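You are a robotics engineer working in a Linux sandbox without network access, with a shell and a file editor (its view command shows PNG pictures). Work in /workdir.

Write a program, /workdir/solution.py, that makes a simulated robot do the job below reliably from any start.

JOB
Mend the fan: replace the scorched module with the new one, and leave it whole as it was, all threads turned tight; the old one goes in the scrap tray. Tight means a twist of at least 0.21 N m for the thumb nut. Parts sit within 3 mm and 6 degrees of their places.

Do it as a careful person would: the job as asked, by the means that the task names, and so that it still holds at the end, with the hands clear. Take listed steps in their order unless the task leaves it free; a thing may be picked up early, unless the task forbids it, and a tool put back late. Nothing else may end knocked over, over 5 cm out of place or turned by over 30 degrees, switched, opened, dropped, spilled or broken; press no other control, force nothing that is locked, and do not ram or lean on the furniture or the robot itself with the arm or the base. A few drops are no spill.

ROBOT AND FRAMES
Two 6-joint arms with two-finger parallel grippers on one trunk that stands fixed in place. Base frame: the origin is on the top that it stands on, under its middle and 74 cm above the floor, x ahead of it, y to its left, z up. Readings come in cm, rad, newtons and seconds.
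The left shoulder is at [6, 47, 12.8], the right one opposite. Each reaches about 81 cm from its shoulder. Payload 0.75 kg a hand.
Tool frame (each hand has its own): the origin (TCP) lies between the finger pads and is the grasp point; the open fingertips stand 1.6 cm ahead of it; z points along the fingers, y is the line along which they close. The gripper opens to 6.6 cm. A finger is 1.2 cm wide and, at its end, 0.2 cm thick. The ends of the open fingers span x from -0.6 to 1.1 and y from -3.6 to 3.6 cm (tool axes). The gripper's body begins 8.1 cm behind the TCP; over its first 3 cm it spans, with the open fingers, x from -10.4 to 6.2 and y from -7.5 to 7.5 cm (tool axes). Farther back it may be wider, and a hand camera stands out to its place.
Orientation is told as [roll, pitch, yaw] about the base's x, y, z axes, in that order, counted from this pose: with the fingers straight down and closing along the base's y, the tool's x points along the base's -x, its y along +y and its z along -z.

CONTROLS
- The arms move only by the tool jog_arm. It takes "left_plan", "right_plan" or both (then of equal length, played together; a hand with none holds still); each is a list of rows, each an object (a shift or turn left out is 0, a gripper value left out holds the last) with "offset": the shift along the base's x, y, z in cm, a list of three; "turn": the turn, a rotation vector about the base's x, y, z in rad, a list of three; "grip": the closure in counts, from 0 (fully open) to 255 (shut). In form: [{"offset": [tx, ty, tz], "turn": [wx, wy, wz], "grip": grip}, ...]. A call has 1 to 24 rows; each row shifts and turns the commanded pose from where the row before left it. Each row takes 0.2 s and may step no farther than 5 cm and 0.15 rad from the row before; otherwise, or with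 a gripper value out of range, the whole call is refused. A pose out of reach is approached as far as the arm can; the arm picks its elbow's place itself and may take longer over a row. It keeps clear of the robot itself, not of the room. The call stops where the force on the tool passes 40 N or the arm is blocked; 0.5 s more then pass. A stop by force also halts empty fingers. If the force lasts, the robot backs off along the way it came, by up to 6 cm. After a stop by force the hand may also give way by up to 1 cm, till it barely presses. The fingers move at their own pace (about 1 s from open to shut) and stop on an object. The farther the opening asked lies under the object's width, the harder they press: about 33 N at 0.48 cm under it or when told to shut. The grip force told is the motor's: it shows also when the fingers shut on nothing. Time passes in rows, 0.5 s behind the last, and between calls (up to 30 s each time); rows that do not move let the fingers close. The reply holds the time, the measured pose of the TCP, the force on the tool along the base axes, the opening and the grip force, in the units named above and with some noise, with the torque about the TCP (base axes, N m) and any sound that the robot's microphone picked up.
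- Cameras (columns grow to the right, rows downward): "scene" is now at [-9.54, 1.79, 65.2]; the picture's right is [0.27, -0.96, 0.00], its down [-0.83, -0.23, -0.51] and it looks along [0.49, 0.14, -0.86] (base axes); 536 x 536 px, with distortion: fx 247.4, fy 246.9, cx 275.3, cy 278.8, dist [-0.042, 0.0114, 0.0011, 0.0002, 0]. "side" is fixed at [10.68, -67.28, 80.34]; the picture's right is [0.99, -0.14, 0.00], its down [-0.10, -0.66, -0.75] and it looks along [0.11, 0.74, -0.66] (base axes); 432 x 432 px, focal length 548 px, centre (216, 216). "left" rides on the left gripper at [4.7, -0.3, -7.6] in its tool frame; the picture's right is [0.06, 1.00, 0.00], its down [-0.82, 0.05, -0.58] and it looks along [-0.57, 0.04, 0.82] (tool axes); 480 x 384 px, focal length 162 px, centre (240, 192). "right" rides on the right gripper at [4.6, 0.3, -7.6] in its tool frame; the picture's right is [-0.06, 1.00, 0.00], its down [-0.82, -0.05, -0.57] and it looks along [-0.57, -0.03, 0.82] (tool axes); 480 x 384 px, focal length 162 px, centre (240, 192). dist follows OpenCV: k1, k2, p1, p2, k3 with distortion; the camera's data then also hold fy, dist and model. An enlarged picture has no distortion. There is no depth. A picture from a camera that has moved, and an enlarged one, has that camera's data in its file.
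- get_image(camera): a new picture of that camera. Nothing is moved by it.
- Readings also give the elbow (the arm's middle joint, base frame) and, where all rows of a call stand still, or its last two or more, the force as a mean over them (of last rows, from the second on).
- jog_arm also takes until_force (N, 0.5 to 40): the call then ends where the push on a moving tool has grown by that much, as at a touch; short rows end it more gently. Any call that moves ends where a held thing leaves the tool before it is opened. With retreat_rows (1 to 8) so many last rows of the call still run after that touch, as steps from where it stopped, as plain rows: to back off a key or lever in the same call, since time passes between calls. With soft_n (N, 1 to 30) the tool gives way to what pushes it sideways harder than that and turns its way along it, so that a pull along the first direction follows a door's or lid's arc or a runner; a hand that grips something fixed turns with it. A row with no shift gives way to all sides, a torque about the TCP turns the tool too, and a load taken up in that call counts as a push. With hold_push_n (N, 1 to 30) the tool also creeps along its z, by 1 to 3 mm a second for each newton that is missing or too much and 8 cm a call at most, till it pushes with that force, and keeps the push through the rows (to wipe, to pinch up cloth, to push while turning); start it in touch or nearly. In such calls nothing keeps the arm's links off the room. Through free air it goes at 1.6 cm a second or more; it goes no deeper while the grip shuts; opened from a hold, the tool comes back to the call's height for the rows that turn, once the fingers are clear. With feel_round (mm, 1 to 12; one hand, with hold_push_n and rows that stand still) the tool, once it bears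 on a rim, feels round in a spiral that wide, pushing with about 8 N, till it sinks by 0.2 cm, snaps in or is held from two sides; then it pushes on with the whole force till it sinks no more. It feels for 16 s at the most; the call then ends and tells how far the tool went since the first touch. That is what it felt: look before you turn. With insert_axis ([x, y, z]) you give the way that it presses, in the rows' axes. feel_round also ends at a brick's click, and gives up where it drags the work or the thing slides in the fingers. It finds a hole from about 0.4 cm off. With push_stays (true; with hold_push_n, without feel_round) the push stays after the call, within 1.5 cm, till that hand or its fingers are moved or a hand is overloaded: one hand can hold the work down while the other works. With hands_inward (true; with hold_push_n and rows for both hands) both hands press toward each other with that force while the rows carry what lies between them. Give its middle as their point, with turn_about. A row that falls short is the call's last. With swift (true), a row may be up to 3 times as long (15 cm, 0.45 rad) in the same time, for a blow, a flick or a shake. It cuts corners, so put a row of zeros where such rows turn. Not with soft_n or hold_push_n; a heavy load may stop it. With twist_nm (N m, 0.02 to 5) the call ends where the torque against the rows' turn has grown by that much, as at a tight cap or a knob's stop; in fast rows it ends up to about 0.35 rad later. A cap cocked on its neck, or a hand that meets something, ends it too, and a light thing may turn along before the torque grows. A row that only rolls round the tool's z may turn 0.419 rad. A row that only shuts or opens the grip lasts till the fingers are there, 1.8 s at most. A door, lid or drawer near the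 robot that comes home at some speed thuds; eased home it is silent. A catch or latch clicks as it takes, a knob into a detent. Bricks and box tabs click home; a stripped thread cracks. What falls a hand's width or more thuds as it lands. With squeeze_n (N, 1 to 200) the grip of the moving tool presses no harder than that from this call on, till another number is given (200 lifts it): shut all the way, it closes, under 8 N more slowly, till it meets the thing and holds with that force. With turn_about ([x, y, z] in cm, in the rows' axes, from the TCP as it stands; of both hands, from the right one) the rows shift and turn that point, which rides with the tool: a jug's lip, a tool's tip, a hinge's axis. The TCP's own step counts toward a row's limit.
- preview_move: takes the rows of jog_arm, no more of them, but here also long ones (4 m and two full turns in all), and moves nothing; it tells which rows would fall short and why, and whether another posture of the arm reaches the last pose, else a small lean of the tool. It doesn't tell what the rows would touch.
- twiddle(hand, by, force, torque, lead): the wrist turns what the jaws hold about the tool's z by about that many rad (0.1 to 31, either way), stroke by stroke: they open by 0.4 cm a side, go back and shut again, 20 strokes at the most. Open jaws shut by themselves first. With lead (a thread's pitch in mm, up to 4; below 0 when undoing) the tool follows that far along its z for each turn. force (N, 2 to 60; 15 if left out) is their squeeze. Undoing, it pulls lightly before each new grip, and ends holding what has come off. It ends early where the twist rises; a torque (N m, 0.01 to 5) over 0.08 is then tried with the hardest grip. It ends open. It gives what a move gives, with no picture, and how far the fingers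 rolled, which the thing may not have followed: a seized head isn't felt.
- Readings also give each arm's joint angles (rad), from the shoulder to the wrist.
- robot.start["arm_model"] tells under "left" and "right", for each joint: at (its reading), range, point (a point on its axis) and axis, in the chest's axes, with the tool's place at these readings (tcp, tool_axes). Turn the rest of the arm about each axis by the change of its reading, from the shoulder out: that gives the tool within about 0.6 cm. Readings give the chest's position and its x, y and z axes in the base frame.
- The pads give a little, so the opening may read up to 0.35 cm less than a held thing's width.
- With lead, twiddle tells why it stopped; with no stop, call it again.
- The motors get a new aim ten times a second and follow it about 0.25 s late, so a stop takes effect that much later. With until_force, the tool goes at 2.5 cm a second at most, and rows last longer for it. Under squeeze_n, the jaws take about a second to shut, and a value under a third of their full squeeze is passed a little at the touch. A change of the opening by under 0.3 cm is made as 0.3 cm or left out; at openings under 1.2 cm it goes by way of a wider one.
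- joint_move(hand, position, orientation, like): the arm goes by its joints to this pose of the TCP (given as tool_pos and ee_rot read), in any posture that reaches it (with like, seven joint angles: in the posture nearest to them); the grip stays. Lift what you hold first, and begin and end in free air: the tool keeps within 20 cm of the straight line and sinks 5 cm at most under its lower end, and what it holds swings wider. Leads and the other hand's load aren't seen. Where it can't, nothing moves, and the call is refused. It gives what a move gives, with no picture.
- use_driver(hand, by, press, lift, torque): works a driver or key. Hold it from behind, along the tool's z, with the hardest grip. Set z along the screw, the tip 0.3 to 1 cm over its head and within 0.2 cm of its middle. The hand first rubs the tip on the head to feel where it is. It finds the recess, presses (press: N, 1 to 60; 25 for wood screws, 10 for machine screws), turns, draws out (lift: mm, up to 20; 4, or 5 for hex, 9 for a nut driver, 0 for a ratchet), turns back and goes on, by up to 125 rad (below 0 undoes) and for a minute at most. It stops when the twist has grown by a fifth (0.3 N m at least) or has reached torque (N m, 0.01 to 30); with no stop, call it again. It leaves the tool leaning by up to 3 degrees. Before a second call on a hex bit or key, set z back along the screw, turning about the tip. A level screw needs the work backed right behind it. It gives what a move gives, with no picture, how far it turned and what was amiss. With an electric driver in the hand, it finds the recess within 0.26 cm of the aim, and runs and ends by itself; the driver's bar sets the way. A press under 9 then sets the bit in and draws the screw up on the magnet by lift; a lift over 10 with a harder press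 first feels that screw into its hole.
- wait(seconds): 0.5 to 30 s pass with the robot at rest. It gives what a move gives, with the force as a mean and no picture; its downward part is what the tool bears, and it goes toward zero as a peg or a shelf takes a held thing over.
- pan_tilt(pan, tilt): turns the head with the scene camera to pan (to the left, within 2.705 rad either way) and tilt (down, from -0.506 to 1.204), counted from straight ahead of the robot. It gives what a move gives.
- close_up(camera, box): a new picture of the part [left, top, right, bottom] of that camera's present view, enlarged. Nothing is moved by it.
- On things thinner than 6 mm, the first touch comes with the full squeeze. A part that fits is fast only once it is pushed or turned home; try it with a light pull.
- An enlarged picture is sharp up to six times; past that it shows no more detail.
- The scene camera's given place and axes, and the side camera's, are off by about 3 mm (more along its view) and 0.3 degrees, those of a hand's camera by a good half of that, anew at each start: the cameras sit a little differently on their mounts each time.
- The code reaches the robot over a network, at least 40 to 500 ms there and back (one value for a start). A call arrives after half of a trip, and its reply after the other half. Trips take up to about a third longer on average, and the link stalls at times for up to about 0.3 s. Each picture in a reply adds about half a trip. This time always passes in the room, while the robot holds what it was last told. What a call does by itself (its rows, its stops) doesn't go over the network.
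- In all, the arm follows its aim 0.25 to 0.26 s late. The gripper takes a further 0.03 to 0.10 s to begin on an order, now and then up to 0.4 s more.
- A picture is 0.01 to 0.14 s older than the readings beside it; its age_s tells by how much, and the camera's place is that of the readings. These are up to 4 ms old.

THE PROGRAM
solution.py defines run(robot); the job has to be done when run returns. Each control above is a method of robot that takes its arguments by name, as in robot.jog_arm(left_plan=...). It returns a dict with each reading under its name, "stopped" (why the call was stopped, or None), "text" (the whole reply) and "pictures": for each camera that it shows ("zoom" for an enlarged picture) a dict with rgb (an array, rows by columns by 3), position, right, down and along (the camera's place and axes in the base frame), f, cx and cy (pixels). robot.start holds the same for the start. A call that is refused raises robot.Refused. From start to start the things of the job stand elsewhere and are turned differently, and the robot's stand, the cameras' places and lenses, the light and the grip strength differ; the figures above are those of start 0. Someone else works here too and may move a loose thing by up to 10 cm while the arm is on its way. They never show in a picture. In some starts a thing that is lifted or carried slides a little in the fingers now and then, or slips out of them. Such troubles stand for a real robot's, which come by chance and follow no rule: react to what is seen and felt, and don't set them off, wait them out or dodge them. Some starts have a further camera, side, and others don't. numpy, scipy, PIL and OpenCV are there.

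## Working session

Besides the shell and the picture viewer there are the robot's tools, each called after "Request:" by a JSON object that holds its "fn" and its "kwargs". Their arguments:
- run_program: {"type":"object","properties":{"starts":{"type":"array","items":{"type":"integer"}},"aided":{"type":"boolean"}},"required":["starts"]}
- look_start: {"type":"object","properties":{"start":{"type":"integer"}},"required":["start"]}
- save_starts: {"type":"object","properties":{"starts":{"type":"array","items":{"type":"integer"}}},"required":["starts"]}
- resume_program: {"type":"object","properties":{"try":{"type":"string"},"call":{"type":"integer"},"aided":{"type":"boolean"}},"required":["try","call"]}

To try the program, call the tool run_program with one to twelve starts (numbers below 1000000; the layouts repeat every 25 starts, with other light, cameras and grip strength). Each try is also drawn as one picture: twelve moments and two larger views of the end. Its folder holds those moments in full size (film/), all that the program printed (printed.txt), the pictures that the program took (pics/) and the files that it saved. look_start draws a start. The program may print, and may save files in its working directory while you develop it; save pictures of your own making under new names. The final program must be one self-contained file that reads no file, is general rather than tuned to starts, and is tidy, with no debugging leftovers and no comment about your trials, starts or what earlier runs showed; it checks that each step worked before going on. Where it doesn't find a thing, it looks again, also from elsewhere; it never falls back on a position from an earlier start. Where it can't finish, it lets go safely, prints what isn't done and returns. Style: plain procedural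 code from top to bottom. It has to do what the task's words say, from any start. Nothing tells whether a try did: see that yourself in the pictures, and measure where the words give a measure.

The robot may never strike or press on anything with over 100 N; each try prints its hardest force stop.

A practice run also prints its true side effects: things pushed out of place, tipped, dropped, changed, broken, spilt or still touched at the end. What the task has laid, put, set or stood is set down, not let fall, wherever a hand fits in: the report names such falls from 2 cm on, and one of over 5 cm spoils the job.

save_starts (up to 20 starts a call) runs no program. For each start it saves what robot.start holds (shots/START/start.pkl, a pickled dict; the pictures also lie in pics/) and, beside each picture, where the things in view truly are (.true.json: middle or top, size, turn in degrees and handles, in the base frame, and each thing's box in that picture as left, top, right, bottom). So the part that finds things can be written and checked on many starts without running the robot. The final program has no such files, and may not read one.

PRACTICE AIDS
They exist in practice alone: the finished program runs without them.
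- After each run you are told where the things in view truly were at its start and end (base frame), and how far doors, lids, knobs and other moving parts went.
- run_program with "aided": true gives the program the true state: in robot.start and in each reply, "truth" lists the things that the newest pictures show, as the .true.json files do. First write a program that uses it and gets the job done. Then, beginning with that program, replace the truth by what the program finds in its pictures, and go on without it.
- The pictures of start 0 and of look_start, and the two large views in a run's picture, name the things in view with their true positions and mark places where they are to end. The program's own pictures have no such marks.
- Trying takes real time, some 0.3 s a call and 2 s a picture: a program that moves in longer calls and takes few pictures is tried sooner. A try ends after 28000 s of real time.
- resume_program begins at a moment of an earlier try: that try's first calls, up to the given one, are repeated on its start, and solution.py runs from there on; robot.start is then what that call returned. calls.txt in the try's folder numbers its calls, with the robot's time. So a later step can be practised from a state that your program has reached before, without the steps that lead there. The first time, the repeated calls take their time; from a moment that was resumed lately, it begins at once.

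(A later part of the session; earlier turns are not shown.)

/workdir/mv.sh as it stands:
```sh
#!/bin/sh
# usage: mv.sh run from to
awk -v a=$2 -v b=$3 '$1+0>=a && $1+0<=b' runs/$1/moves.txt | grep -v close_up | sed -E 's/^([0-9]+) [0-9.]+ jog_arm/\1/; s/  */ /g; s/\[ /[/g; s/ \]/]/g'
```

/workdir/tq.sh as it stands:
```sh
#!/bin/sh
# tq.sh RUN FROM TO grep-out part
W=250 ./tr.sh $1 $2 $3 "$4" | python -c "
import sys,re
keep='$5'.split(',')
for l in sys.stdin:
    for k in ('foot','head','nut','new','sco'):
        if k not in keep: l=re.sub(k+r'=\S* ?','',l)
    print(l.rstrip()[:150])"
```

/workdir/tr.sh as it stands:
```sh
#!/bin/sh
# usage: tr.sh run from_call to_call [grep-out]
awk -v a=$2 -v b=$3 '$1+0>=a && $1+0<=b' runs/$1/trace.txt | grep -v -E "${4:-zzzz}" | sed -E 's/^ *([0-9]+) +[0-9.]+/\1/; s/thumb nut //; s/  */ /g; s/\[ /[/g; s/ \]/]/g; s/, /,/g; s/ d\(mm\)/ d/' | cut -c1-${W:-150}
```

```bash
cd /workdir && ./tq.sh 039_start1079 58 100 'step|bear|turn_nut|search' foot | cut -c1-130 | head -14; ./mv.sh 039_start1079 76 90 | cut -c1-120; echo; ./tq.sh 039_start1129 58 100 'step|bear|turn_nut|search|fit#' foot | cut -c1-130| head -9;  ./mv.sh 039_start1129 74 88 | cut -c1-120; ./mv.sh 039_start1104 38 50 | cut -c1-120
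```

```text
64 fit#5 4 at [33.01 -0.16 -0.21] d [-0.41 -0.46 -0.14] dyaw 0.0 tilt [0.08 0.06] sc 0.96 sh 0.94
71 fit#6 4 at [33.05 -0.15 -0.2] d [0.37 0.09 0.1] dyaw -0.1 tilt [0.11 0.02] sc 0.99 sh 0.95
78 < grasp w 2.96 tcp [33.07 -0.12 13.06] F [-2.4 -4.6 -0.5] Tz 0.04 foot=[32.8,0.0,6.1]/-140.0
85 < lift side [-0.7 1.3] tcp [33. 0.01 13.78] F [4.9 8.5 -11.3] Tz -0.03
86 STOP jog_arm stopped in row 5 (right hand): the force on the tool passed its limit at 40 N (the readings are from after the sto
86 PRINT Trouble: stopped in row 5 (right hand): the force on the tool passed its limit at 40 N (the readings are from after the s
86 > recover
89 < lower left 1.51 side [-0.2 -0.4] tcp [32.89 -0.4 13.09] F [-7.4 -12.2 -8.8] Tz 0.03
98 < lift side [-0.4 0.4] tcp [32.87 -0.32 17.66] F [-8. -13.8 -6.7] Tz -0.01
98 < recover foot=[32.6,-0.4,6.1]/-140.0
98 > calibrate fan
76 1 d [-0.24 0.09 0.64] p [33.08 -0.25 13.07] q6 -0.002 F [-6.3 -11. -3.8] Tz 0.02 w 4.6
77 1 d [-0.07 0.3 0.09] p [33. -0.09 13.05] q6 0.007 F [-3.5 -5.9 -1.3] Tz -0.01 w 4.6
78 1 d [0 0 0] p [33.07 -0.12 13.06] q6 0.007 F [-2.4 -4.6 -0.5] Tz 0.04 w 2.96
79 1 d [-0.07 -0.12 0.27] p [32.97 -0.16 13.1] q6 0.007 F [-9.7 -18. -9.] Tz -0.01 w 2.96
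80 1 d [0.14 -0.06 1.48] p [32.99 -0.16 13.39] q6 0.007 F [-3.4 -5.9 -12.3] Tz 0.0 w 2.96
81 1 d [0.07 0.02 0.4] p [33.1 -0.16 13.47] q6 0.007 F [-1.9 -2.8 -12.1] Tz 0.01 w 2.96
82 1 d [-0.16 0.07 0.39] p [32.94 -0.04 13.67] q6 0.007 F [6.9 13. -7.2] Tz -0.01 w 2.96
83 1 d [0.2 -0.22 -0.23] p [33.16 -0.18 13.32] q6 0.007 F [12.7 22.9 -4.3] Tz -0.03 w 2.96
84 1 d [-0.19 0.15 0.82] p [33.01 -0.18 13.53] q6 0.007 F [6.3 12.1 -10.] Tz -0.01 w 2.96
85 1 d [0.12 0.18 0.35] p [33. 0.01 13.78] q6 0.007 F [4.9 8.5 -11.3] Tz -0.03 w 2.96
86 24 d [-1.44 -2.65 -0.52] p [32.91 -0.37 13.08] q6 0.0 F [-8.9 -17. -7.] Tz 0.08 w 2.96
87 1 d [0 0 0] p [29.12 40.55 31.71] q6 0.269 F [0.2 -0.4 1.2] Tz 0.01 w 6.6
88 1 d [-0.12 -0.22 -0.66] p [32.93 -0.35 13.07] q6 0.0 F [7. 11.2 10.9] Tz 0.04 w 2.96
89 1 d [0.07 0.13 1.18] p [32.89 -0.4 13.09] q6 0.0 F [-7.4 -12.2 -8.8] Tz 0.03 w 2.96
90 1 d [0 0 0] p [32.88 -0.41 13.13] q6 0.0 F [-4.6 -10.6 -3.7] Tz 0.01 w 4.56

75 < grasp w 2.97 tcp [33.01 0.58 13.56] F [12.2 -20. 4.4] Tz 0.03 foot=[32.8,0.0,6.1]/-140.0
85 STOP jog_arm stopped in row 1 (left hand): the force on the tool passed its limit at 40 N (the readings are from after the stop
85 PRINT Trouble: stopped in row 1 (left hand): the force on the tool passed its limit at 40 N (the readings are from after the st
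85 > recover
87 < lower left 1.24 side [-0.4 -0.2] tcp [32.95 0.58 13.61] F [0.9 0.3 -1.1] Tz 0.02
93 < lift side [0.9 -0.7] tcp [33.08 0.53 17.97] F [-11.1 17.2 -6.4] Tz 0.04
94 < recover foot=[32.7,0.0,6.1]/-140.0
94 > calibrate fan
74 1 d [0.12 0.08 -0.38] p [32.95 0.57 13.6] q6 -0.014 F [12.5 -19.2 4.4] Tz -0.01 w 4.6
75 1 d [0 0 0] p [33.01 0.58 13.56] q6 -0.017 F [12.2 -20. 4.4] Tz 0.03 w 2.97
76 1 d [0.04 -0.06 -0.29] p [32.9 0.78 13.71] q6 -0.017 F [-10.2 15.2 -4.4] Tz 0.01 w 2.97
77 1 d [0.1 -0.18 0.4] p [33.03 0.58 14.1] q6 -0.016 F [-11.9 18.9 -13.2] Tz 0.02 w 2.97
78 1 d [-0.07 0.07 1.34] p [33.05 0.56 14.15] q6 -0.016 F [1.4 -2.9 -9.2] Tz -0.02 w 2.97
79 1 d [-0.05 0.03 0.21] p [33.03 0.57 14.21] q6 -0.016 F [-3.1 4.7 -13.6] Tz 0.01 w 2.97
80 1 d [-0.05 0.06 -0.27] p [33.05 0.53 14.2] q6 -0.017 F [9.8 -14.6 -3.9] Tz -0.01 w 2.97
81 1 d [-0.04 0.06 0.16] p [33.04 0.55 14.16] q6 -0.017 F [8.8 -15.1 -4.7] Tz 0.01 w 2.97
82 1 d [-0.04 0.04 0.2] p [32.9 0.63 13.62] q6 -0.017 F [18.2 -29.4 -2.5] Tz 0.0 w 2.97
83 1 d [0.4 -0.09 0.84] p [33.02 0.42 14.11] q6 -0.014 F [4.5 -6.7 -12.6] Tz -0.01 w 2.97
84 1 d [-0.11 0.31 0.23] p [33.05 0.48 14.08] q6 -0.014 F [19.8 -30.6 -5.8] Tz 0.05 w 2.97
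85 1 d [-0.05 0.12 0.27] p [32.99 0.6 13.87] q6 -0.014 F [-1.2 2.4 -3.6] Tz -0.01 w 2.97
86 1 d [-0.04 0.07 -0.67] p [32.95 0.58 13.6] q6 -0.014 F [6.2 -10.8 9.] Tz 0.0 w 2.97
87 1 d [0.05 -0.09 0.9] p [32.95 0.58 13.61] q6 -0.014 F [0.9 0.3 -1.1] Tz 0.02 w 2.97
88 1 d [0 0 0] p [32.95 0.58 13.61] q6 -0.014 F [-0.1 0.9 -4.2] Tz -0.01 w 4.58
38 7 d [0.2 -0.05 -1.2] p [33. 0.92 19.41] q6 -0.88 F [-11.2 18.4 -6.7] Tz 0.03 w 6.61
39 14 d [-0.27 -0.36 -1.47] p [32.92 0.63 16.59] q6 -0.873 F [15. -22.8 6.2] Tz -0.06 w 6.61
40 2 d [0.08 0.29 0.57] p [32.94 0.83 17.26] q6 -0.88 F [14.1 -22.1 6.] Tz -0.06 w 6.61
42 5 d [-0.11 -0.03 0.53] p [32.75 0.95 19.23] q6 -0.878 F [-11. 17.7 -7.4] Tz -0.02 w 6.61
43 11 d [0.27 -0.17 -0.75] p [32.99 0.78 18.13] q6 0.19 F [-8.2 13.3 -5.4] Tz -0.01 w 6.61
44 6 d [-0.18 -0.13 0.27] p [32.86 0.57 17.24] q6 0.194 F [13.9 -22.4 6.2] Tz -0.02 w 6.61
45 2 d [0.17 0.19 0.02] p [32.94 0.65 17.22] q6 0.194 F [10.3 -15.9 2.2] Tz -0.04 w 6.61
46 1 d [-0.01 0.05 0.06] p [32.92 0.73 17.4] q6 0.185 F [13.9 -21.8 5.6] Tz 0.01 w 6.61
47 1 d [-0.08 -0.08 -0.14] p [32.98 0.8 17.3] q6 0.19 F [11.7 -17.7 4.8] Tz -0.08 w 6.61
48 1 d [-0.17 -0.15 -0.02] p [32.89 0.65 17.13] q6 0.192 F [13.7 -21.6 5.5] Tz -0.03 w 6.61
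49 1 d [-0.04 0.4 1.19] p [32.77 1.03 18.4] q6 0.187 F [13.6 -20.4 5.8] Tz -0.01 w 6.61
50 1 d [0 0 0] p [32.76 1.04 18.39] q6 0.187 F [13.8 -22.3 6.6] Tz -0.04 w 6.61
```

```bash
cd /workdir && ./tq.sh 039_start1104 590 640 'step|bear|turn_nut|search|lift' new | cut -c1-120 | tail -12; echo; ./tq.sh 039_start1066 395 700 'step|bear|turn_nut|search|lift' head | cut -c1-120 | awk '/> put_on_stud/{s++} s>=1' | head -70
```

```text
591 < lower left 1.40 side [-0.07 1.13] tcp [15.55 -2.25 1.44] F [0.7 1.3 -1.3] Tz -0.04
596 fit#49 1 at [15.47 -2.22 -0.14] d [-0.89 1.46 0.17] dyaw 0.8 tilt [-0. -0.01] sc 1.00 sh 1.00
596 < lies_at True
596 < set_down new=[15.2,-1.8,0.3]/103.0
596 > take new module
610 fit#50 1 at [15.32 -0.85 0.68] d [-2.38 15.16 8.45] dyaw 3.5 tilt [0. -0.03] sc 0.96 sh 1.00
616 fit#51 1 at [15.31 -0.84 0.72] d [-0.03 0.06 0.36] dyaw -0.1 tilt [-0.05 -0.] sc 0.97 sh 1.00
621 fit#52 1 at [15.4 -0.9 0.64] d [0.86 -0.52 -0.78] dyaw -0.0 tilt [0.09 0.01] sc 0.97 sh 1.00
628 fit#53 1 at [15.42 -0.92 0.61] d [0.17 -0.19 -0.28] dyaw -0.0 tilt [0.34 0.07] sc 0.98 sh 1.00
633 < lower left 0.76 side [-0.57 -1.84] tcp [15.36 -1.1 2.62] F [0.1 2.3 1.3] Tz -0.05
634 PRINT Trouble: the fingers have missed the new module
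634 > recover

397 > put_on_stud
403 fit#34 1 at [-0.24 0.06 -1.46] d [-2.39 0.57 -0.05] dyaw 0.3 tilt [0.01 0.1] sc 0.99 sh 1.00
404 fit#35 1 at [10.01 23.75 0.14] d [-0.77 0.32 -0.42] dyaw -0.3 tilt [-0. 0.] sc 1.00 sh 0.85
411 fit#36 1 at [-0.24 0.06 -1.46] d [0.01 0.03 -0.04] dyaw 0.1 tilt [0.01 0.1] sc 0.99 sh 1.00
412 fit#37 1 at [9.79 23.7 0.13] d [-2.17 -0.48 -0.14] dyaw 0.2 tilt [-0. 0.] sc 1.00 sh 1.00
423 < lower left 0.90 side [0.04 -0.49] tcp [9.55 23.64 13.89] F [-1. 7.7 0.5] Tz -0.03
431 fit#38 1 at [-0.24 0.06 -1.46] d [-0. 0.02 0.01] dyaw -0.0 tilt [0.02 0.12] sc 0.99 sh 1.00
432 fit#39 1 at [9.78 23.75 0.16] d [-0.09 0.42 0.26] dyaw -0.1 tilt [-0. 0.] sc 1.00 sh 1.00
443 < lower left 0.86 side [0.15 -1.03] tcp [9.55 23.63 13.88] F [-1.5 5.6 1.5] Tz -0.06
451 fit#40 1 at [-0.24 0.06 -1.46] d [0. 0. -0.] dyaw -0.0 tilt [0.03 0.1] sc 0.99 sh 1.00
452 fit#41 1 at [9.79 23.7 0.13] d [0.06 -0.5 -0.22] dyaw 0.0 tilt [-0. 0.] sc 1.00 sh 0.97
457 < lower left 0.81 side [1.19 -1.07] tcp [9.76 23.75 13.81] F [0.3 -1.2 -3.5] Tz 0.0
464 fit#42 1 at [-0.24 0.06 -1.46] d [0.01 -0.01 0.] dyaw 0.0 tilt [0.03 0.08] sc 0.99 sh 1.00
465 fit#43 1 at [9.78 23.72 0.17] d [-0.06 0.28 0.39] dyaw -0.0 tilt [-0. 0.] sc 1.00 sh 1.00
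475 < lower left 0.87 side [-0.16 -0.43] tcp [9.42 23.84 13.9] F [0.7 3.7 5.] Tz -0.01
478 fit#44 1 at [-0.24 0.06 -1.46] d [-0. 0.02 -0.02] dyaw -0.0 tilt [0.04 0.11] sc 0.99 sh 1.00
479 fit#45 1 at [9.78 23.72 0.16] d [0.04 -0.01 -0.16] dyaw 0.0 tilt [-0. 0.] sc 1.00 sh 0.98
489 < lower left 0.87 side [-0.29 -1.8] tcp [9.31 23.53 13.89] F [0. -0.3 4.5] Tz -0.06
492 fit#46 1 at [-0.24 0.06 -1.46] d [0. -0.01 0.03] dyaw -0.0 tilt [0.05 0.05] sc 0.99 sh 1.00
493 fit#47 1 at [9.8 23.72 0.15] d [0.15 -0. -0.05] dyaw -0.0 tilt [-0. 0.] sc 1.00 sh 1.00
503 < lower left 0.87 side [-0.15 -0.06] tcp [9.44 23.53 13.88] F [0.4 3.2 5.5] Tz -0.04
507 fit#48 1 at [-0.24 0.06 -1.46] d [-0. -0. -0.01] dyaw -0.0 tilt [0.05 0.06] sc 0.99 sh 1.00
508 fit#49 1 at [9.79 23.7 0.12] d [-0.1 -0.21 -0.3] dyaw -0.0 tilt [-0. 0.] sc 1.00 sh 1.00
519 < lower left 0.78 side [0.76 0.15] tcp [9.72 23.53 13.76] F [2. 1.9 3.3] Tz -0.04
526 fit#50 1 at [-0.24 0.06 -1.46] d [0. 0. 0.] dyaw -0.0 tilt [0.06 0.06] sc 0.99 sh 1.00
527 fit#51 1 at [9.69 23.6 0.17] d [-1.01 -1.07 0.46] dyaw 0.1 tilt [-0. 0.] sc 1.00 sh 1.00
540 < lower left -0.05 side [-0.33 0.19] tcp [9.61 23.6 12.98] F [1. 1. 2.3] Tz 0.0
549 < lower left 0.09 side [-0.63 0.49] tcp [9.58 23.63 9.52] F [-0.2 -1.4 5.1] Tz 0.02
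558 < lower left 0.87 side [0.27 -0.41] tcp [9.67 23.54 7.9] F [0.6 4.5 2.2] Tz 0.03
563 fit#52 1 at [9.73 23.55 6.43] d [0.4 -0.42 0.67] dyaw -1.0 tilt [-0. 0.] sc 0.97 sh 0.94
563 < lies_at True
563 < put_on_stud head=[29.4,52.7,2.2]/15.0
563 > take fan head
570 fit#53 2 at [29.09 54.01 -0.03] d [2.06 -3.62 -1.17] dyaw -0.6 tilt [0.09 -0.08] sc 1.00 sh 1.00
573 fit#54 2 at [29.04 54.3 0.05] d [-0.54 2.87 0.81] dyaw 0.1 tilt [0.21 -0.12] sc 0.99 sh 1.00
580 fit#55 2 at [28.98 54.4 -0.01] d [-0.64 0.99 -0.58] dyaw -0.2 tilt [0.05 -0.07] sc 0.99 sh 0.97
584 < grasp fan head w 5.35 tcp [28.95 54.49 4.07] F [1.8 0.5 -2.4] Tz 0.03
587 < take head=[29.2,52.7,3.6]/15.0
587 > put_on_stud
593 fit#56 2 at [-0.08 0.04 -3.99] d [-0.79 0.43 0.42] dyaw -0.1 tilt [0. -0.21] sc 0.95 sh 0.94
594 fit#57 2 at [9.65 23.56 0.69] d [-0.43 -0.32 5.23] dyaw -0.4 tilt [-0. 0.] sc 1.00 sh 0.79
597 fit#58 2 at [-0.09 0.05 -3.99] d [-0.06 0.07 0.02] dyaw 0.1 tilt [0. -0.21] sc 0.95 sh 0.94
598 fit#59 2 at [9.7 23.38 0.54] d [0.58 -1.79 -1.48] dyaw 0.3 tilt [0. 0.] sc 1.00 sh 0.85
612 < lower left 0.36 side [-0.22 -1.37] tcp [9.66 23.15 16.29] F [1.6 -5.6 2.4] Tz -0.01
620 < lower left 0.06 side [0.98 -0.17] tcp [9.78 23.27 12.99] F [-0.8 0. 3.4] Tz 0.04
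633 < lower left 0.43 side [0.38 -2.27] tcp [9.72 23.06 10.96] F [-0.6 1.1 -0.8] Tz -0.06
638 fit#60 2 at [9.63 23.06 6.89] d [-0.72 -3.23 -4.54] dyaw -0.4 tilt [0.01 -0.01] sc 0.96 sh 0.96
638 < lies_at False
638 PRINT Trouble: the fan head does not sit on the stud
638 > recover
646 > locate fan head
648 fit#61 2 at [9.59 23.07 6.85] d [-1.18 -3.1 -4.95] dyaw -1.2 tilt [0.1 -0.29] sc 0.83 sh 0.86
648 < locate head=[10.4,25.3,9.0]/-165.0
648 < recover head=[10.4,25.3,9.0]/-165.0
648 > take fan head
652 fit#62 2 at [9.53 22.99 6.64] d [-0.51 -0.82 -2.03] dyaw 0.5 tilt [0.06 -0.1] sc 0.77 sh 0.74
655 fit#63 2 at [9.65 23.12 6.86] d [1.11 1.3 2.11] dyaw 0.1 tilt [0.15 -0.29] sc 0.94 sh 1.00
662 fit#64 2 at [9.68 23.12 6.9] d [0.35 -0.03 0.42] dyaw 0.6 tilt [-0.02 -0.06] sc 0.97 sh 0.97
663 < grasp fan head w 5.35 tcp [9.69 23.25 10.91] F [1.4 -7.6 -0.3] Tz 0.02
667 < take head=[10.4,25.2,10.6]/-165.0
667 > put_on_stud
670 fit#65 2 at [0.06 0.07 -4.] d [0.64 0.7 -0.02] dyaw 0.5 tilt [0.01 0.18] sc 0.96 sh 0.93
671 fit#66 2 at [9.79 22.74 0.88] d [0.82 -6.42 3.37] dyaw -0.5 tilt [-0. -0.] sc 1.00 sh 0.89
675 fit#67 2 at [0.07 0.09 -4.01] d [0.01 0.16 -0.07] dyaw 0.2 tilt [0.01 0.21] sc 0.95 sh 0.93
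676 fit#68 2 at [9.71 22.73 0.45] d [-0.73 -0.14 -4.3] dyaw 0.4 tilt [0. 0.] sc 1.00 sh 0.89
689 < lower left 0.45 side [-0.2 -0.55] tcp [9.59 22.71 16.31] F [-2.7 3.5 7.4] Tz -0.02
691 < lower left 3.47 side [1.3 -3.35] tcp [9.74 22.43 16.33] F [-1.7 1.1 1.7] Tz 0.0
695 < lower left 5.83 side [-0.3 -0.45] tcp [9.58 22.72 16.29] F [-0.6 2. 4.5] Tz -0.01
```

```bash
cd /workdir && mkdir -p old/v24 && cp a_arm.py b_see.py c_job.py dbg.py old/v24/ && wc -l a_arm.py b_see.py c_job.py dbg.py && cat a_arm.py
```

```text
  224 a_arm.py
  347 b_see.py
  738 c_job.py
   93 dbg.py
 1402 total
"""Mend the stove fan: take off the thumb nut and the head, swap the scorched module for the new one, and screw it together again.

Lengths are in cm, angles in rad. A place is (x, y, z, yaw) in the base frame.
"""
import cv2
import numpy as np
from scipy.ndimage import distance_transform_edt, gaussian_filter1d, map_coordinates, maximum_filter
from scipy.optimize import least_squares
from scipy.spatial.transform import Rotation

HANDS = ("left", "right")
UP = np.array([0.0, 0.0, 1.0])
FINGERS_DOWN = np.diag([-1.0, 1.0, -1.0])
REAL_JOINTS = [0, 1, 3, 4, 5, 6]
FRICTION_BAND = np.array([2.6, 10.0, 7.0, 3.2, 4.0, 3.2]) * 1e-3
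JOINT_STIFFNESS = 25000.0
FULL_OPENING = 6.6

state = {}


class Mishap(Exception):
    """A step has gone wrong."""


# ---------------------------------------------------------------- geometry

def spin(angle):
    c, s = np.cos(angle), np.sin(angle)
    return np.array([[c, -s, 0.0], [s, c, 0.0], [0.0, 0.0, 1.0]])


def matrix(rotvec):
    return cv2.Rodrigues(np.array(rotvec, float))[0]


def rotvec(mat):
    return Rotation.from_matrix(mat).as_rotvec()


def wrap(angle, period=2 * np.pi):
    return (angle + period / 2) % period - period / 2


def orthonormal(mat):
    u, _, v = np.linalg.svd(np.array(mat, float))
    return u @ v


# ---------------------------------------------------------------- arms

def call(name, **arguments):
    try:
        reply = getattr(state["robot"], name)(**arguments)
    except state["robot"].Refused as reason:
        raise Mishap(f"{name} was refused: {reason}")
    if "left_tool_pos" in reply:
        state["reading"] = reply
    return reply


def read(hand, name):
    return np.array(state["reading"][f"{hand}_{name}"], float)


def tool_pose(hand):
    return read(hand, "tool_pos"), Rotation.from_euler("xyz", read(hand, "ee_rot")).as_matrix() @ FINGERS_DOWN


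def forward(hand, q):
    """Tool position, tool axes and Jacobian at the joint angles q."""
    arm = state[hand]
    turn, shift, points, axes = np.eye(3), np.zeros(3), [], []
    for point, axis, angle in zip(arm["points"], arm["axes"], q - arm["at"]):
        points.append(turn @ point + shift)
        axes.append(turn @ axis)
        step = matrix(axis * angle)
        shift = shift + turn @ (point - step @ point)
        turn = turn @ step
    tcp = turn @ arm["tcp"] + shift
    axes = np.array(axes)
    return tcp, turn @ arm["tool_axes"], np.vstack([np.cross(axes, tcp - np.array(points)).T, axes.T])


def inverse(hand, position, axes):
    """Joint angles for a tool pose, or None where the arm cannot take it."""
    q = read(hand, "joint angles")[REAL_JOINTS]
    for _ in range(40):
        p, r, jacobian = forward(hand, q)
        step = np.linalg.lstsq(jacobian, np.r_[position - p, rotvec(axes @ r.T)], rcond=None)[0]
        q = q + step * min(1.0, 0.3 / max(np.abs(step).max(), 1e-9))
        if q[4] < 0:
            q[3:] = q[3] + np.pi, -q[4], q[5] + np.pi
        if np.abs(step).max() < 1e-6:
            q[3:] = wrap(q[3:])
            low, high = state[hand]["range"].T
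            return q if (q > low - 0.01).all() and (q < high + 0.01).all() else None
    return None


def joints(hand):
    q = inverse(hand, *tool_pose(hand))
    return read(hand, "joint angles")[REAL_JOINTS] if q is None else q


def aimed_joints(hand):
    q = inverse(hand, *state[hand]["aim"])
    return joints(hand) if q is None else q


def wrist_axes(hand, q):
    """The axes of the three wrist joints as columns; their zero errors turn the tool away from its reading."""
    return forward(hand, q)[2][3:, 3:]


def true_axes(hand, read_axes):
    return matrix(wrist_axes(hand, joints(hand)) @ state[hand]["wrist_error"]) @ read_axes


def set_up(robot):
    state.clear()
    state.update(robot=robot, reading=robot.start)
    chest = np.array(robot.start["chest position"], float)
    for hand in HANDS:
        model = robot.start["arm_model"][hand]
        axes = np.array(model["axis"], float)[REAL_JOINTS]
        position, tool_axes = tool_pose(hand)
        picture = robot.start["pictures"].get(hand) or call("get_image", camera=hand)["pictures"][hand]
        mount = (tool_axes.T @ (np.array(picture["position"]) - position),
                 orthonormal([picture["right"], picture["down"], picture["along"]]) @ tool_axes)
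        state[hand] = {
            "at": np.array(model["at"])[REAL_JOINTS],
            "range": np.array(model["range"])[REAL_JOINTS],
            "points": np.array(model["point"])[REAL_JOINTS] + chest,
            "axes": axes / np.linalg.norm(axes, axis=1)[:, None],
            "tcp": np.array(model["tcp"]) + chest,
            "tool_axes": orthonormal(np.array(model["tool_axes"]).T),
            "aim": (position + UP, spin(read(hand, "ee_rot")[2]) @ FINGERS_DOWN),
            "lean": np.zeros(6),
            "wrist_error": np.zeros(3),
            "told_mount": mount,
            "mount": mount,
            "lens": {"f": picture["f"], "centre": np.array([picture["cx"], picture["cy"]])},
            "held": None,
            "calibrated": False,
        }


def grips(hand, part):
    return abs(read(hand, "grip_width") - part["width"]) < 0.45


def play(hand, rows, **options):
    """Run rows on one arm, keeping track of the commanded pose and of where each joint lies in its friction band.

    Returns whether a twist that was asked for has ended the rows.
    """
    arm = state[hand]
    before, aimed = joints(hand), aimed_joints(hand)
    for first in range(0, len(rows), 24):
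        batch = rows[first:first + 24]
        reply = call("jog_arm", **{f"{hand}_plan": batch}, **options)
        for row in batch:
            arm["aim"] = (arm["aim"][0] + row.get("offset", 0.0), matrix(row.get("turn", [0, 0, 0])) @ arm["aim"][1])
        if reply["stopped"] or f"{hand} hand out of reach" in reply["text"]:
            position, axes = tool_pose(hand)
            arm["aim"] = (position + 0.7 * UP, matrix(-0.011 * forward(hand, joints(hand))[2][3:, 1]) @ axes)
        if reply["stopped"]:
            if "twist_nm" not in options:
                raise Mishap(reply["stopped"])
            return True
    went = joints(hand) - before
    slack = np.clip(arm["lean"] + (aimed_joints(hand) - aimed - went) / FRICTION_BAND, -1, 1)
    arm["lean"] = np.where(np.abs(went) > 0.003, np.sign(went), slack)
    if arm["held"] and not grips(hand, arm["held"]):
        raise Mishap(f"the {arm['held']['name']} has slipped")
    return False


def move(hand, position, axes, pace=2.0):
    """One straight move of the measured tool pose.

    Joints that change direction are led through their friction band. A stretched arm goes slowly, as its friction reads as force.
    """
    arm, aimed, goal = state[hand], aimed_joints(hand), inverse(hand, position, axes)
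    if goal is None:
        raise Mishap(f"the {hand} arm cannot reach {np.round(position, 1)}")
    change = goal - joints(hand)
    lean = np.where(np.abs(change) > 0.001, np.sign(change), arm["lean"])
    first = aimed + FRICTION_BAND * (lean - arm["lean"])
    ends = [forward(hand, q)[0] for q in (first, first + change)]
    elbow_pace = 0.06 * max(min(goal[2], aimed[2]), 0.4) ** 2
    turning = np.abs(change[[0, 3, 5]]).sum() + np.linalg.norm(axes[:, 2] - arm["aim"][1][:, 2])
    count = int(max(np.linalg.norm(ends[1] - ends[0]) / pace, turning / 0.11, abs(change[2]) / elbow_pace)) + 1
    rows, (p, r, _) = [], forward(hand, aimed)
    for share in np.arange(1, count + 1) / count:
        next_p, next_r = ends[0] + share * (ends[1] - ends[0]), forward(hand, first + share * change)[1]
        rows.append({"offset": (next_p - p).tolist(), "turn": rotvec(next_r @ r.T).tolist()})
        p, r = next_p, next_r
    play(hand, rows)


def settle(hand, position, axes, within=0.06):
    """Move gently, then correct until the readings are at the pose."""
    for _ in range(6):
        p, r = tool_pose(hand)
        off = position - p
        if np.hypot(*off[:2]) < within and abs(off[2]) < 2 * within and np.linalg.norm(rotvec(axes @ r.T)) < 0.12 * within:
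            return
        move(hand, position, axes, 0.6)
        if read(hand, "contact_force")[2] > 15.0:
            raise Mishap(f"something is in the way of the {hand} hand")
    if np.linalg.norm(position - read(hand, "tool_pos")) > within + 1.0:
        raise Mishap(f"the {hand} hand does not get to {np.round(position, 1)}")


def press(hand, force):
    """Bear down harder by so many newtons, commanding the joints just as that load bends them, so that no side force arises."""
    aimed = aimed_joints(hand)
    position, axes, jacobian = forward(hand, aimed)
    next_position, next_axes, _ = forward(hand, aimed - force * jacobian[2] / JOINT_STIFFNESS)
    lean = state[hand]["lean"]
    play(hand, [{"offset": (next_position - position).tolist(), "turn": rotvec(next_axes @ axes.T).tolist()}])
    state[hand]["lean"] = lean
```

```bash
cd /workdir && cat b_see.py
```

```text
# ---------------------------------------------------------------- shapes of the things

DARK, BRIGHT, WARM = ("grey", -1), ("grey", 1), ("warm", 1)
MODULE_SEAT, HEAD_SEAT, NUT_SEAT, NUT_ON_TIP, STUD_TOP = 6.2, 6.8, 11.25, 11.87, 12.2
REST_TOP, TRAY_FLOOR, FINGER_LENGTH = 1.4, 0.4, 1.6


def rectangle(half_x, half_y, corner=0.0):
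    arcs = []
    for quarter, (sx, sy) in enumerate(((1, 1), (-1, 1), (-1, -1), (1, -1))):
        angles = (quarter + np.linspace(0, 1, 4 if corner else 1)) * np.pi / 2
        arcs.append(np.c_[sx * (half_x - corner) + corner * np.cos(angles), sy * (half_y - corner) + corner * np.sin(angles)])
    return np.vstack(arcs + [arcs[0][:1]])


def circle(radius, count):
    angles = np.linspace(0, 2 * np.pi, count + 1)
    return radius * np.c_[np.cos(angles), np.sin(angles)]


def outline(paths, height, shade, near=None, step=0.2, probe=(0.35, 0.35), exact=True):
    """Points along level paths that have the thing on their left. Sides that face the camera show at the height `near`."""
    points, normals = [], []
    for path in np.array(paths, float):
        for a, b in zip(path[:-1], path[1:]):
            length = np.linalg.norm(b - a)
            count = max(1, int(length / step))
            points += [[*(a + (b - a) * (k + 0.5) / count), height] for k in range(count)]
            normals += [[(b - a)[1] / length, -(b - a)[0] / length, 0.0]] * count
    return {"points": np.array(points), "normals": np.array(normals), "drop": 0.0 if near is None else height - near,
            "shade": shade, "probe": probe, "exact": exact}


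def block(half_x, half_y, low, high, y=0.0):
    return np.array([[-half_x, y - half_y, low], [half_x, y + half_y, high]])


def solid(outlines, blocks, folds):
    """A shape: what shows of it, what it hides, and in how many turns it looks the same."""
    return {"outlines": outlines, "blocks": blocks, "folds": folds}


def stack(*layers):
    """One shape out of (shape, height) pairs."""
    return solid([dict(line, points=line["points"] + z * UP) for shape, z in layers for line in shape["outlines"]],
                 [corners + z * UP for shape, z in layers for corners in shape["blocks"]],
                 min(shape["folds"] for shape, _ in layers))


FOOT = solid([outline([rectangle(6.2, 4.17, 1.3)], 0.6, DARK, step=0.3, probe=(0.3, 0.7))],
             [block(3.2, 0.9, 0.7, 5.2), block(3.0, 1.9, 5.0, 6.1), block(0.4, 0.4, MODULE_SEAT, STUD_TOP)], 2)
OLD_MODULE = solid([outline([rectangle(2.2, 2.2)], 0.6, WARM)], [block(2.15, 2.15, 0.0, 0.5)], 4)
NEW_MODULE = solid([outline([rectangle(2.2, 2.2)], 0.6, BRIGHT)], OLD_MODULE["blocks"], 4)
HEAD = solid([outline([rectangle(2.7, 2.19)], 4.45, DARK, near=np.nan),
              outline([circle(0.5, 12) + [0.0, -5.4]], 2.5, WARM, probe=(0.4, 0.6), exact=False)],
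             [block(2.65, 2.15, 0.6, 4.4), block(1.3, 1.1, 1.1, 3.7, y=-3.3), block(7.7, 0.5, 1.8, 3.2, y=-5.0)], 1)
NUT = solid([outline([circle(1.535, 36)], 1.58, WARM)], [block(1.2, 1.2, 0.0, 1.4)], 12)
LOOSE_HEAD = solid([outline([rectangle(2.7, 2.19)], 4.45, DARK, near=0.3), HEAD["outlines"][1]], HEAD["blocks"], 1)
LOOSE_NUT = solid([outline([circle(1.535, 36)], 1.58, WARM, near=0.1),
                   outline([circle(0.3, 8)], 1.58, DARK, probe=(0.3, 0.6), exact=False)], NUT["blocks"], 12)
UPTURNED_HEAD = solid([outline([rectangle(2.2, 2.19)], 4.45, DARK, near=np.nan),
                       outline([circle(0.5, 12) + [0.0, -5.4]], 1.95, WARM, probe=(0.4, 0.6), exact=False)],
                      [block(2.15, 2.15, 3.0, 4.4), block(2.75, 2.15, 0.0, 2.6),
                       block(1.3, 1.1, 0.7, 3.3, y=-3.3), block(7.7, 0.5, 1.3, 2.7, y=-5.0)], 1)
UPTURNED_NUT = solid([outline([circle(1.535, 36)], 1.0, WARM)], [block(1.2, 1.2, 0.0, 0.8)], 12)
HEAD_FACE = np.array([np.linspace([-2.45, y, 4.45], [2.45, y, 4.45], 50) for y in np.r_[-1.7:-0.6:0.1, 0.7:1.8:0.1]])
NUT_FACE = np.array([np.linspace([*(0.55 * way), 1.58], [*(1.2 * way), 1.58], 24) for way in circle(1.0, 24)])
REST_END = np.array([[2.3, -1.4], [3.5, -1.4], [3.5, 1.4], [2.3, 1.4]])
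MODULE_ON_REST = stack((NEW_MODULE, REST_TOP), (solid([outline([REST_END, -REST_END], REST_TOP, WARM, exact=False)], [], 2), 0.0))
TRAY = solid([outline([rectangle(6.5, 5.0, 1.0)], 2.2, BRIGHT, step=0.5, probe=(0.2, 0.45)),
              outline([rectangle(6.1, 4.6, 0.7)], 2.2, DARK, step=0.5, probe=(0.4, 0.2), exact=False)], [], 2)
HAND_BODY = np.array([block(1.2, 3.9, -FINGER_LENGTH, 40.0), block(2.2, 5.2, 2.5, 40.0), block(2.5, 7.5, 7.0, 40.0),
                      [[-6.2, -2.2, 7.2], [0.0, 2.2, 40.0]], [[0.0, -2.8, 8.0], [10.4, 2.8, 40.0]]])
FINGER_END = np.array([[-0.70, 3.70], [-0.79, 3.355], [0.28, 3.355], [0.95, 3.70]])
FINGERTIPS = solid([outline([path], -FINGER_LENGTH, DARK, step=0.08, probe=(0.15, 0.15))
                    for path in (FINGER_END, FINGER_END[::-1] * [1, -1])], [], 1)


# ---------------------------------------------------------------- cameras

def from_tool(view, tcp, tool):
    """A hand's view as it is with the tool at this pose."""
    eye, axes = state[view["hand"]]["mount"]
    return dict(view, tcp=tcp, tool=tool, eye=tcp + tool @ eye, axes=axes @ tool.T)


def tilted(view, tilt):
    return from_tool(view, view["tcp"], matrix([*tilt, 0.0]) @ view["tool"]) if view["hand"] else view


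def as_view(picture, hand=None):
    rgb = picture["rgb"].astype(np.float32)
    view = {"hand": hand, "f": picture["f"], "centre": np.array([picture["cx"], picture["cy"]]),
            "eye": np.array(picture["position"], float), "axes": orthonormal([picture["right"], picture["down"], picture["along"]]),
            "rgb": rgb, "grey": np.log(rgb.mean(axis=2) + 8), "warm": 0.5 * np.log((rgb[..., 0] + 12) / (rgb[..., 2] + 12))}
    if not hand:
        return view
    eye, axes = state[hand]["told_mount"]
    tool = view["axes"].T @ axes
    view.update(opening=float(read(hand, "grip_width")), held=state[hand]["held"])
    return from_tool(view, view["eye"] - tool @ eye, true_axes(hand, tool))


def project(view, points):
    rays = (points - view["eye"]) @ view["axes"].T
    return view["centre"] + view["f"] * rays[..., :2] / np.maximum(rays[..., 2:], 0.1)


def placed(points, place):
    return points @ spin(place[3]).T + place[:3]


def box_around(view, points, size):
    """The part of a picture of this size that shows the points."""
    pixels = project(view, points)
    low, high = pixels.min(axis=0), pixels.max(axis=0)
    half = size / 2 * np.clip(((high - low) / size).max(), 1 / 6, 1)
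    middle = np.clip((low + high) / 2, half, size - half)
    return np.r_[middle - half, middle + half].tolist()


def hand_view(hand, shape, place, margin, in_hand=False):
    """An enlarged picture of a shape at a place: on the table, or in the frame of the hand held fingers down."""
    position, axes = tool_pose(hand)
    pose = (np.zeros(3), FINGERS_DOWN) if in_hand else (position, true_axes(hand, axes))
    points = np.vstack([line["points"] + margin * line["normals"] for line in shape["outlines"]])
    lens = state[hand]["lens"]
    box = box_around(from_tool(dict(lens, hand=hand), *pose), placed(points, place), 2 * lens["centre"])
    view = as_view(call("close_up", camera=hand, box=box)["pictures"]["zoom"], hand)
    return from_tool(dict(view, held=None), *pose) if in_hand else view


def table_view(middle, reach):
    """A picture of a part of the table from the head."""
    call("pan_tilt", pan=float(np.arctan2(middle[1], max(middle[0], 0) + 10)), tilt=1.15)
    whole = as_view(call("get_image", camera="scene")["pictures"]["scene"])
    points = np.c_[middle[:2] + circle(max(reach, 28.0), 8), np.zeros(9)]
    box = box_around(whole, points, np.array(whole["rgb"].shape[1::-1]))
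    return without_paper(as_view(call("close_up", camera="scene", box=box)["pictures"]["zoom"]))


def without_paper(view):
    """A view with any large sheet of paper blanked out: its drawings look like the parts."""
    pale = (view["grey"] > np.median(view["grey"]) + 0.3) & (np.abs(view["warm"] - np.median(view["warm"])) < 0.15)
    blank = np.zeros(pale.shape, np.uint8)
    for contour in cv2.findContours(pale.astype(np.uint8), cv2.RETR_EXTERNAL, cv2.CHAIN_APPROX_SIMPLE)[0]:
        if cv2.contourArea(contour) > 170 * (view["f"] / view["eye"][2]) ** 2:
            cv2.fillPoly(blank, [cv2.convexHull(contour)], 1)
    return dict(view, **{channel: np.where(blank, np.float32(np.nan), view[channel]) for channel in ("grey", "warm")})


# ---------------------------------------------------------------- finding shapes in pictures

def sample(image, pixels):
    at = (pixels - 0.5).astype(np.float32)
    return cv2.remap(image, at[..., 0], at[..., 1], cv2.INTER_LINEAR, borderMode=cv2.BORDER_CONSTANT, borderValue=np.nan)


def crosses(eye, points, blocks, beyond):
    """Which rays from the eye pass through a block before they have gone `beyond` times the way to their point."""
    way = points - eye + 1e-9
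    hit = np.zeros(len(points), bool)
    for low, high in blocks:
        a, b = (low - eye) / way, (high - eye) / way
        enter, leave = np.minimum(a, b).max(axis=1), np.maximum(a, b).min(axis=1)
        hit |= (leave > np.maximum(enter, 0)) & (enter < beyond)
    return hit


def behind_hand(view, points):
    """Which points the fingers, or the part between them, hide."""
    eye, points = ((p - view["tcp"]) @ view["tool"] @ FINGERS_DOWN for p in (view["eye"], points))
    gap = view["opening"] / 2 - 0.25
    fingers = [block(half_x, 3.0, low, high, y=side * (gap + 3.0))
               for side in (-1, 1) for half_x, low, high in ((0.9, -1.9, 0.0), (1.7, 0.0, 2.5), (2.6, 2.5, 7.0))]
    hidden = crosses(eye, points, fingers, 1.1)
    if view["held"]:
        hold = view["held"]["hold"]
        eye, points = ((p - hold[:3]) @ spin(hold[3]) for p in (eye, points))
        hidden |= crosses(eye, points, [corners + [[-0.2], [0.2]] for corners in view["held"]["shape"]["blocks"]], 1.0)
    return hidden


def in_sight(view, shape, place):
    """The outlines of a shape at a place, cut down to the points that the view can show."""
    eye = spin(-place[3]) @ (view["eye"] - place[:3])
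    seen = []
    for line in shape["outlines"]:
        points, normals = line["points"].copy(), line["normals"]
        points[((eye - points) * normals).sum(axis=1) > 0.0, 2] -= line["drop"]
        keep = np.isfinite(points[:, 2])
        points, normals = points[keep], normals[keep]
        beside = points + 0.2 * normals
        pixels = project(view, placed(points, place))
        keep = ((pixels > 5) & (pixels < np.array(view["rgb"].shape[1::-1]) - 5)).all(axis=1)
        if line["exact"]:
            keep &= ~crosses(eye, beside, shape["blocks"], 50 if line["shade"] is DARK else 0.99)
        if view["hand"]:
            keep &= ~behind_hand(view, placed(beside, place))
        if keep.sum() > 3:
            seen.append(dict(line, points=points[keep], normals=normals[keep]))
    return seen


def flatten(view, image, middle, height, cells, pitch):
    """A picture redrawn on a level plane, as a square of 2 cells + 1 on a side with x along its rows."""
    steps = np.arange(-cells, cells + 1) * pitch
    x, y = np.meshgrid(middle[0] + steps, middle[1] + steps)
    size = view["f"] * pitch / np.linalg.norm(np.r_[middle[:2], height] - view["eye"])
    return sample(cv2.GaussianBlur(image, (0, 0), max(0.6 * size, 0.5)), project(view, np.dstack([x, y, np.full(x.shape, height)])))


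def contrast_maps(view, lines, middle, yaws, cells, pitch):
    """For every outline, yaw and shift on the table: how well the picture shows the contrast expected across it."""
    margin = int((max(np.hypot(*line["points"][:, :2].T).max() for line in lines) + 1) / pitch) + 2
    side, planes = 2 * cells + 1, {}
    maps = np.zeros((len(lines), len(yaws), side, side), np.float32)
    for n, line in enumerate(lines):
        channel, sign = line["shade"]
        every = max(1, len(line["points"]) // 40)
        points, normals = line["points"][::every], line["normals"][::every]
        for z in set(points[:, 2]):
            planes[z] = flatten(view, view[channel], middle, middle[2] + z, cells + margin, pitch) * np.float32(4 * sign)
        for k, yaw in enumerate(yaws):
            inner, outer = (np.round((points + d * normals) @ spin(yaw).T / pitch).astype(int) + margin
                            for d in (-line["probe"][0], line["probe"][1]))
            for z, a, b in zip(points[:, 2], inner, outer):
                step = planes[z][a[1]:a[1] + side, a[0]:a[0] + side] - planes[z][b[1]:b[1] + side, b[0]:b[0] + side]
                maps[n, k] += np.fmax(np.minimum(step, 1), -0.3) / len(points)
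            maps[n, k] = cv2.GaussianBlur(maps[n, k], (3, 3), 0.15 / pitch)
    return maps


def candidates(view, shape, middle, reach):
    """The three likeliest places of a shape within a wide reach, at any yaw."""
    pitch = 0.3
    cells, yaws = int(reach / pitch), np.arange(0, 2 * np.pi / shape["folds"], 0.12)
    total = np.zeros((len(yaws), 2 * cells + 1, 2 * cells + 1))
    for some in np.array_split(np.arange(len(yaws)), len(yaws) // 4):
        lines = in_sight(view, shape, np.r_[middle[:3], yaws[some].mean()]) or shape["outlines"]
        total[some] = contrast_maps(view, lines, middle, yaws[some], cells, pitch).mean(axis=0)
    for _ in range(3):
        k, row, column = np.unravel_index(total.argmax(), total.shape)
        yield np.array([middle[0] + (column - cells) * pitch, middle[1] + (row - cells) * pitch, middle[2], yaws[k]])
        total[:, max(row - 12, 0):row + 13, max(column - 12, 0):column + 13] = -np.inf


def summit(scores):
    """The index of the highest score; where the top is flat, of its middle."""
    top = np.argwhere(scores > scores.max() - 0.015)
    return top[np.argmin(((top - top.mean(axis=0)) ** 2).sum(axis=1))]


def match(view, shape, place, reach, turn, slack):
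    """A shape's outlines near a place, each with its own best place within a slack of the others, and their mean score."""
    lines = in_sight(view, shape, place)
    if not lines:
        return [], [place], 0.0
    pitch = 0.125
    cells, spare = int((reach + slack) / pitch), int(slack / pitch)
    yaws = place[3] + np.arange(-int(turn / 0.05), int(turn / 0.05) + 1) * 0.05
    maps = contrast_maps(view, lines, place, yaws, cells, pitch)
    total = maximum_filter(maps, (1, 1, 2 * spare + 1, 2 * spare + 1)).sum(axis=0) + 0.1 * maps.sum(axis=0)
    k, row, column = summit(total)
    top, left = max(row - spare, 0), max(column - spare, 0)
    windows, places = maps[:, k, top:row + spare + 1, left:column + spare + 1], []
    for window in windows:
        r, c = summit(window)
        places.append(np.array([place[0] + (left + c - cells) * pitch, place[1] + (top + r - cells) * pitch, place[2], yaws[k]]))
    return lines, places, windows.max(axis=(1, 2)).mean()


def edges_near(view, line, place, reach):
    """The sharp edges across an outline's points: the whole outline is shifted onto the best first, then each point."""
    pixels = project(view, placed(line["points"], place))
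    outward, along = ((project(view, placed(line["points"] + 0.01 * way, place)) - pixels) / 0.01
                      for way in (line["normals"], np.cross(UP, line["normals"])))
    along /= np.linalg.norm(along, axis=1)[:, None]
    across = along[:, ::-1] * [1, -1]
    across *= np.sign((across * outward).sum(axis=1))[:, None]
    scale = (across * outward).sum(axis=1)
    half = int(2 * (1.8 * reach * scale.max() + 8))
    steps = np.arange(-half, half + 1) / 2
    channel, sign = line["shade"]
    image = (view["rgb"] @ np.float32([1, 0, -1] if channel == "warm" else [1 / 3] * 3)) * -sign
    profile = np.mean([sample(image, pixels[:, None] + t * along[:, None] + steps[:, None] * across[:, None])
                       for t in range(-4, 5)], axis=0)
    rise = np.nan_to_num(np.gradient(profile, axis=1)) * 2
    rise = gaussian_filter1d(rise, 1.5, axis=1) - 0.9 * gaussian_filter1d(rise, 6.0, axis=1)
    shifts = np.array([(x, y) for x in np.linspace(-1, 1, 25) for y in np.linspace(-1, 1, 25)])
    moved = scale[:, None] * (line["normals"][:, :2] @ shifts.T) * reach
    strength = maximum_filter(np.sqrt(rise.clip(0, 9)), (1, 1 + 2 * int(reach * scale.mean() / 6)))
    votes = np.take_along_axis(strength, np.round(2 * moved).astype(int) + half, axis=1).sum(axis=0)
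    apart = steps - moved[:, np.argmax(votes * (1 - 0.05 * (shifts ** 2).sum(axis=1))), None]
    apart /= np.maximum(reach * scale / 4, 2.0)[:, None]
    peaks = (rise > np.roll(rise, 1, axis=1)) & (rise >= np.roll(rise, -1, axis=1)) & (np.abs(apart) <= 1)
    best = np.argmax(rise * peaks * np.exp(-0.5 * apart ** 2), axis=1).clip(1, len(steps) - 2)
    before, at, after = (rise[np.arange(len(best)), best + d] for d in (-1, 0, 1))
    offset = steps[best] + 0.25 * (before - after) / np.minimum(before - 2 * at + after, -1e-6)
    good = peaks[np.arange(len(best)), best] & (at > max(0.4, 0.06 * np.percentile(at, 75)))
    return line["points"][good], (pixels + offset[:, None] * across)[good], (across / scale[:, None])[good]


def solve(view, marks, values, prior, doubt, loose):
    """The place (x, y, z, yaw) and the tilt of the tool that bring marked points onto their edges, and what each misses by."""
    points, pixels, across = marks

    def misses(v):
        return ((project(tilted(view, v[4:]), placed(points, v)) - pixels) * across).sum(axis=1)

    weights = 1.0
    for _ in range(3):
        values = least_squares(lambda v: np.r_[weights * misses(v) / 0.05, (v - prior) / doubt], values, method="lm", max_nfev=100).x
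        weights = 1 / np.sqrt(1 + (misses(values) / loose) ** 2)
    return values, misses(values)


def refine(view, shape, values, prior, doubt, reaches):
    """Draw a shape onto the sharp edges, in ever narrower steps. Returns its place and the share of its edges found."""
    for reach in reaches:
        seen = tilted(view, values[4:])
        lines = [line for line in in_sight(seen, shape, values) if line["exact"]]
        if not lines:
            return prior, 0.0
        marks = [np.vstack(part) for part in zip(*(edges_near(seen, line, values, reach) for line in lines))]
        values, misses = solve(view, marks, values, prior, doubt, max(reach / 8, 0.02))
    return values, (np.abs(misses) < 0.04).sum() / sum(len(line["points"]) for line in lines)


def fit(view, shape, prior, doubt, reach, turn, slack):
    """Fit a shape to a view. Returns its place with the tool's tilt, its contrast score and the share of its edges found."""
    values = prior
    for wide in (reach, slack):
        seen = tilted(view, values[4:])
        lines, places, _ = match(seen, shape, values[:4], wide, turn, slack)
        if not lines:
            return prior, 0.0, 0.0
        points = np.vstack([line["points"] for line in lines] * 2)
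        pixels = np.vstack([project(seen, placed(line["points"], at)) for line, at in zip(lines, places)] * 2)
        size = np.linalg.norm(placed(points, places[0]) - seen["eye"], axis=1)[:, None] / view["f"] / 3
        marks = points, pixels, size * np.repeat(np.eye(2), len(points) // 2, axis=0)
        values, _ = solve(view, marks, np.r_[np.mean(places, axis=0), values[4:]], prior, doubt, 0.1)
    values, share = max((refine(view, shape, start, prior, doubt, (0.9, 0.4, 0.2, 0.1)[first:])
                         for start in (values, prior) for first in (0, 1)), key=lambda found: found[1])
    return values, match(tilted(view, values[4:]), shape, values[:4], 0.13, 0.0, 0.13)[2], share
```

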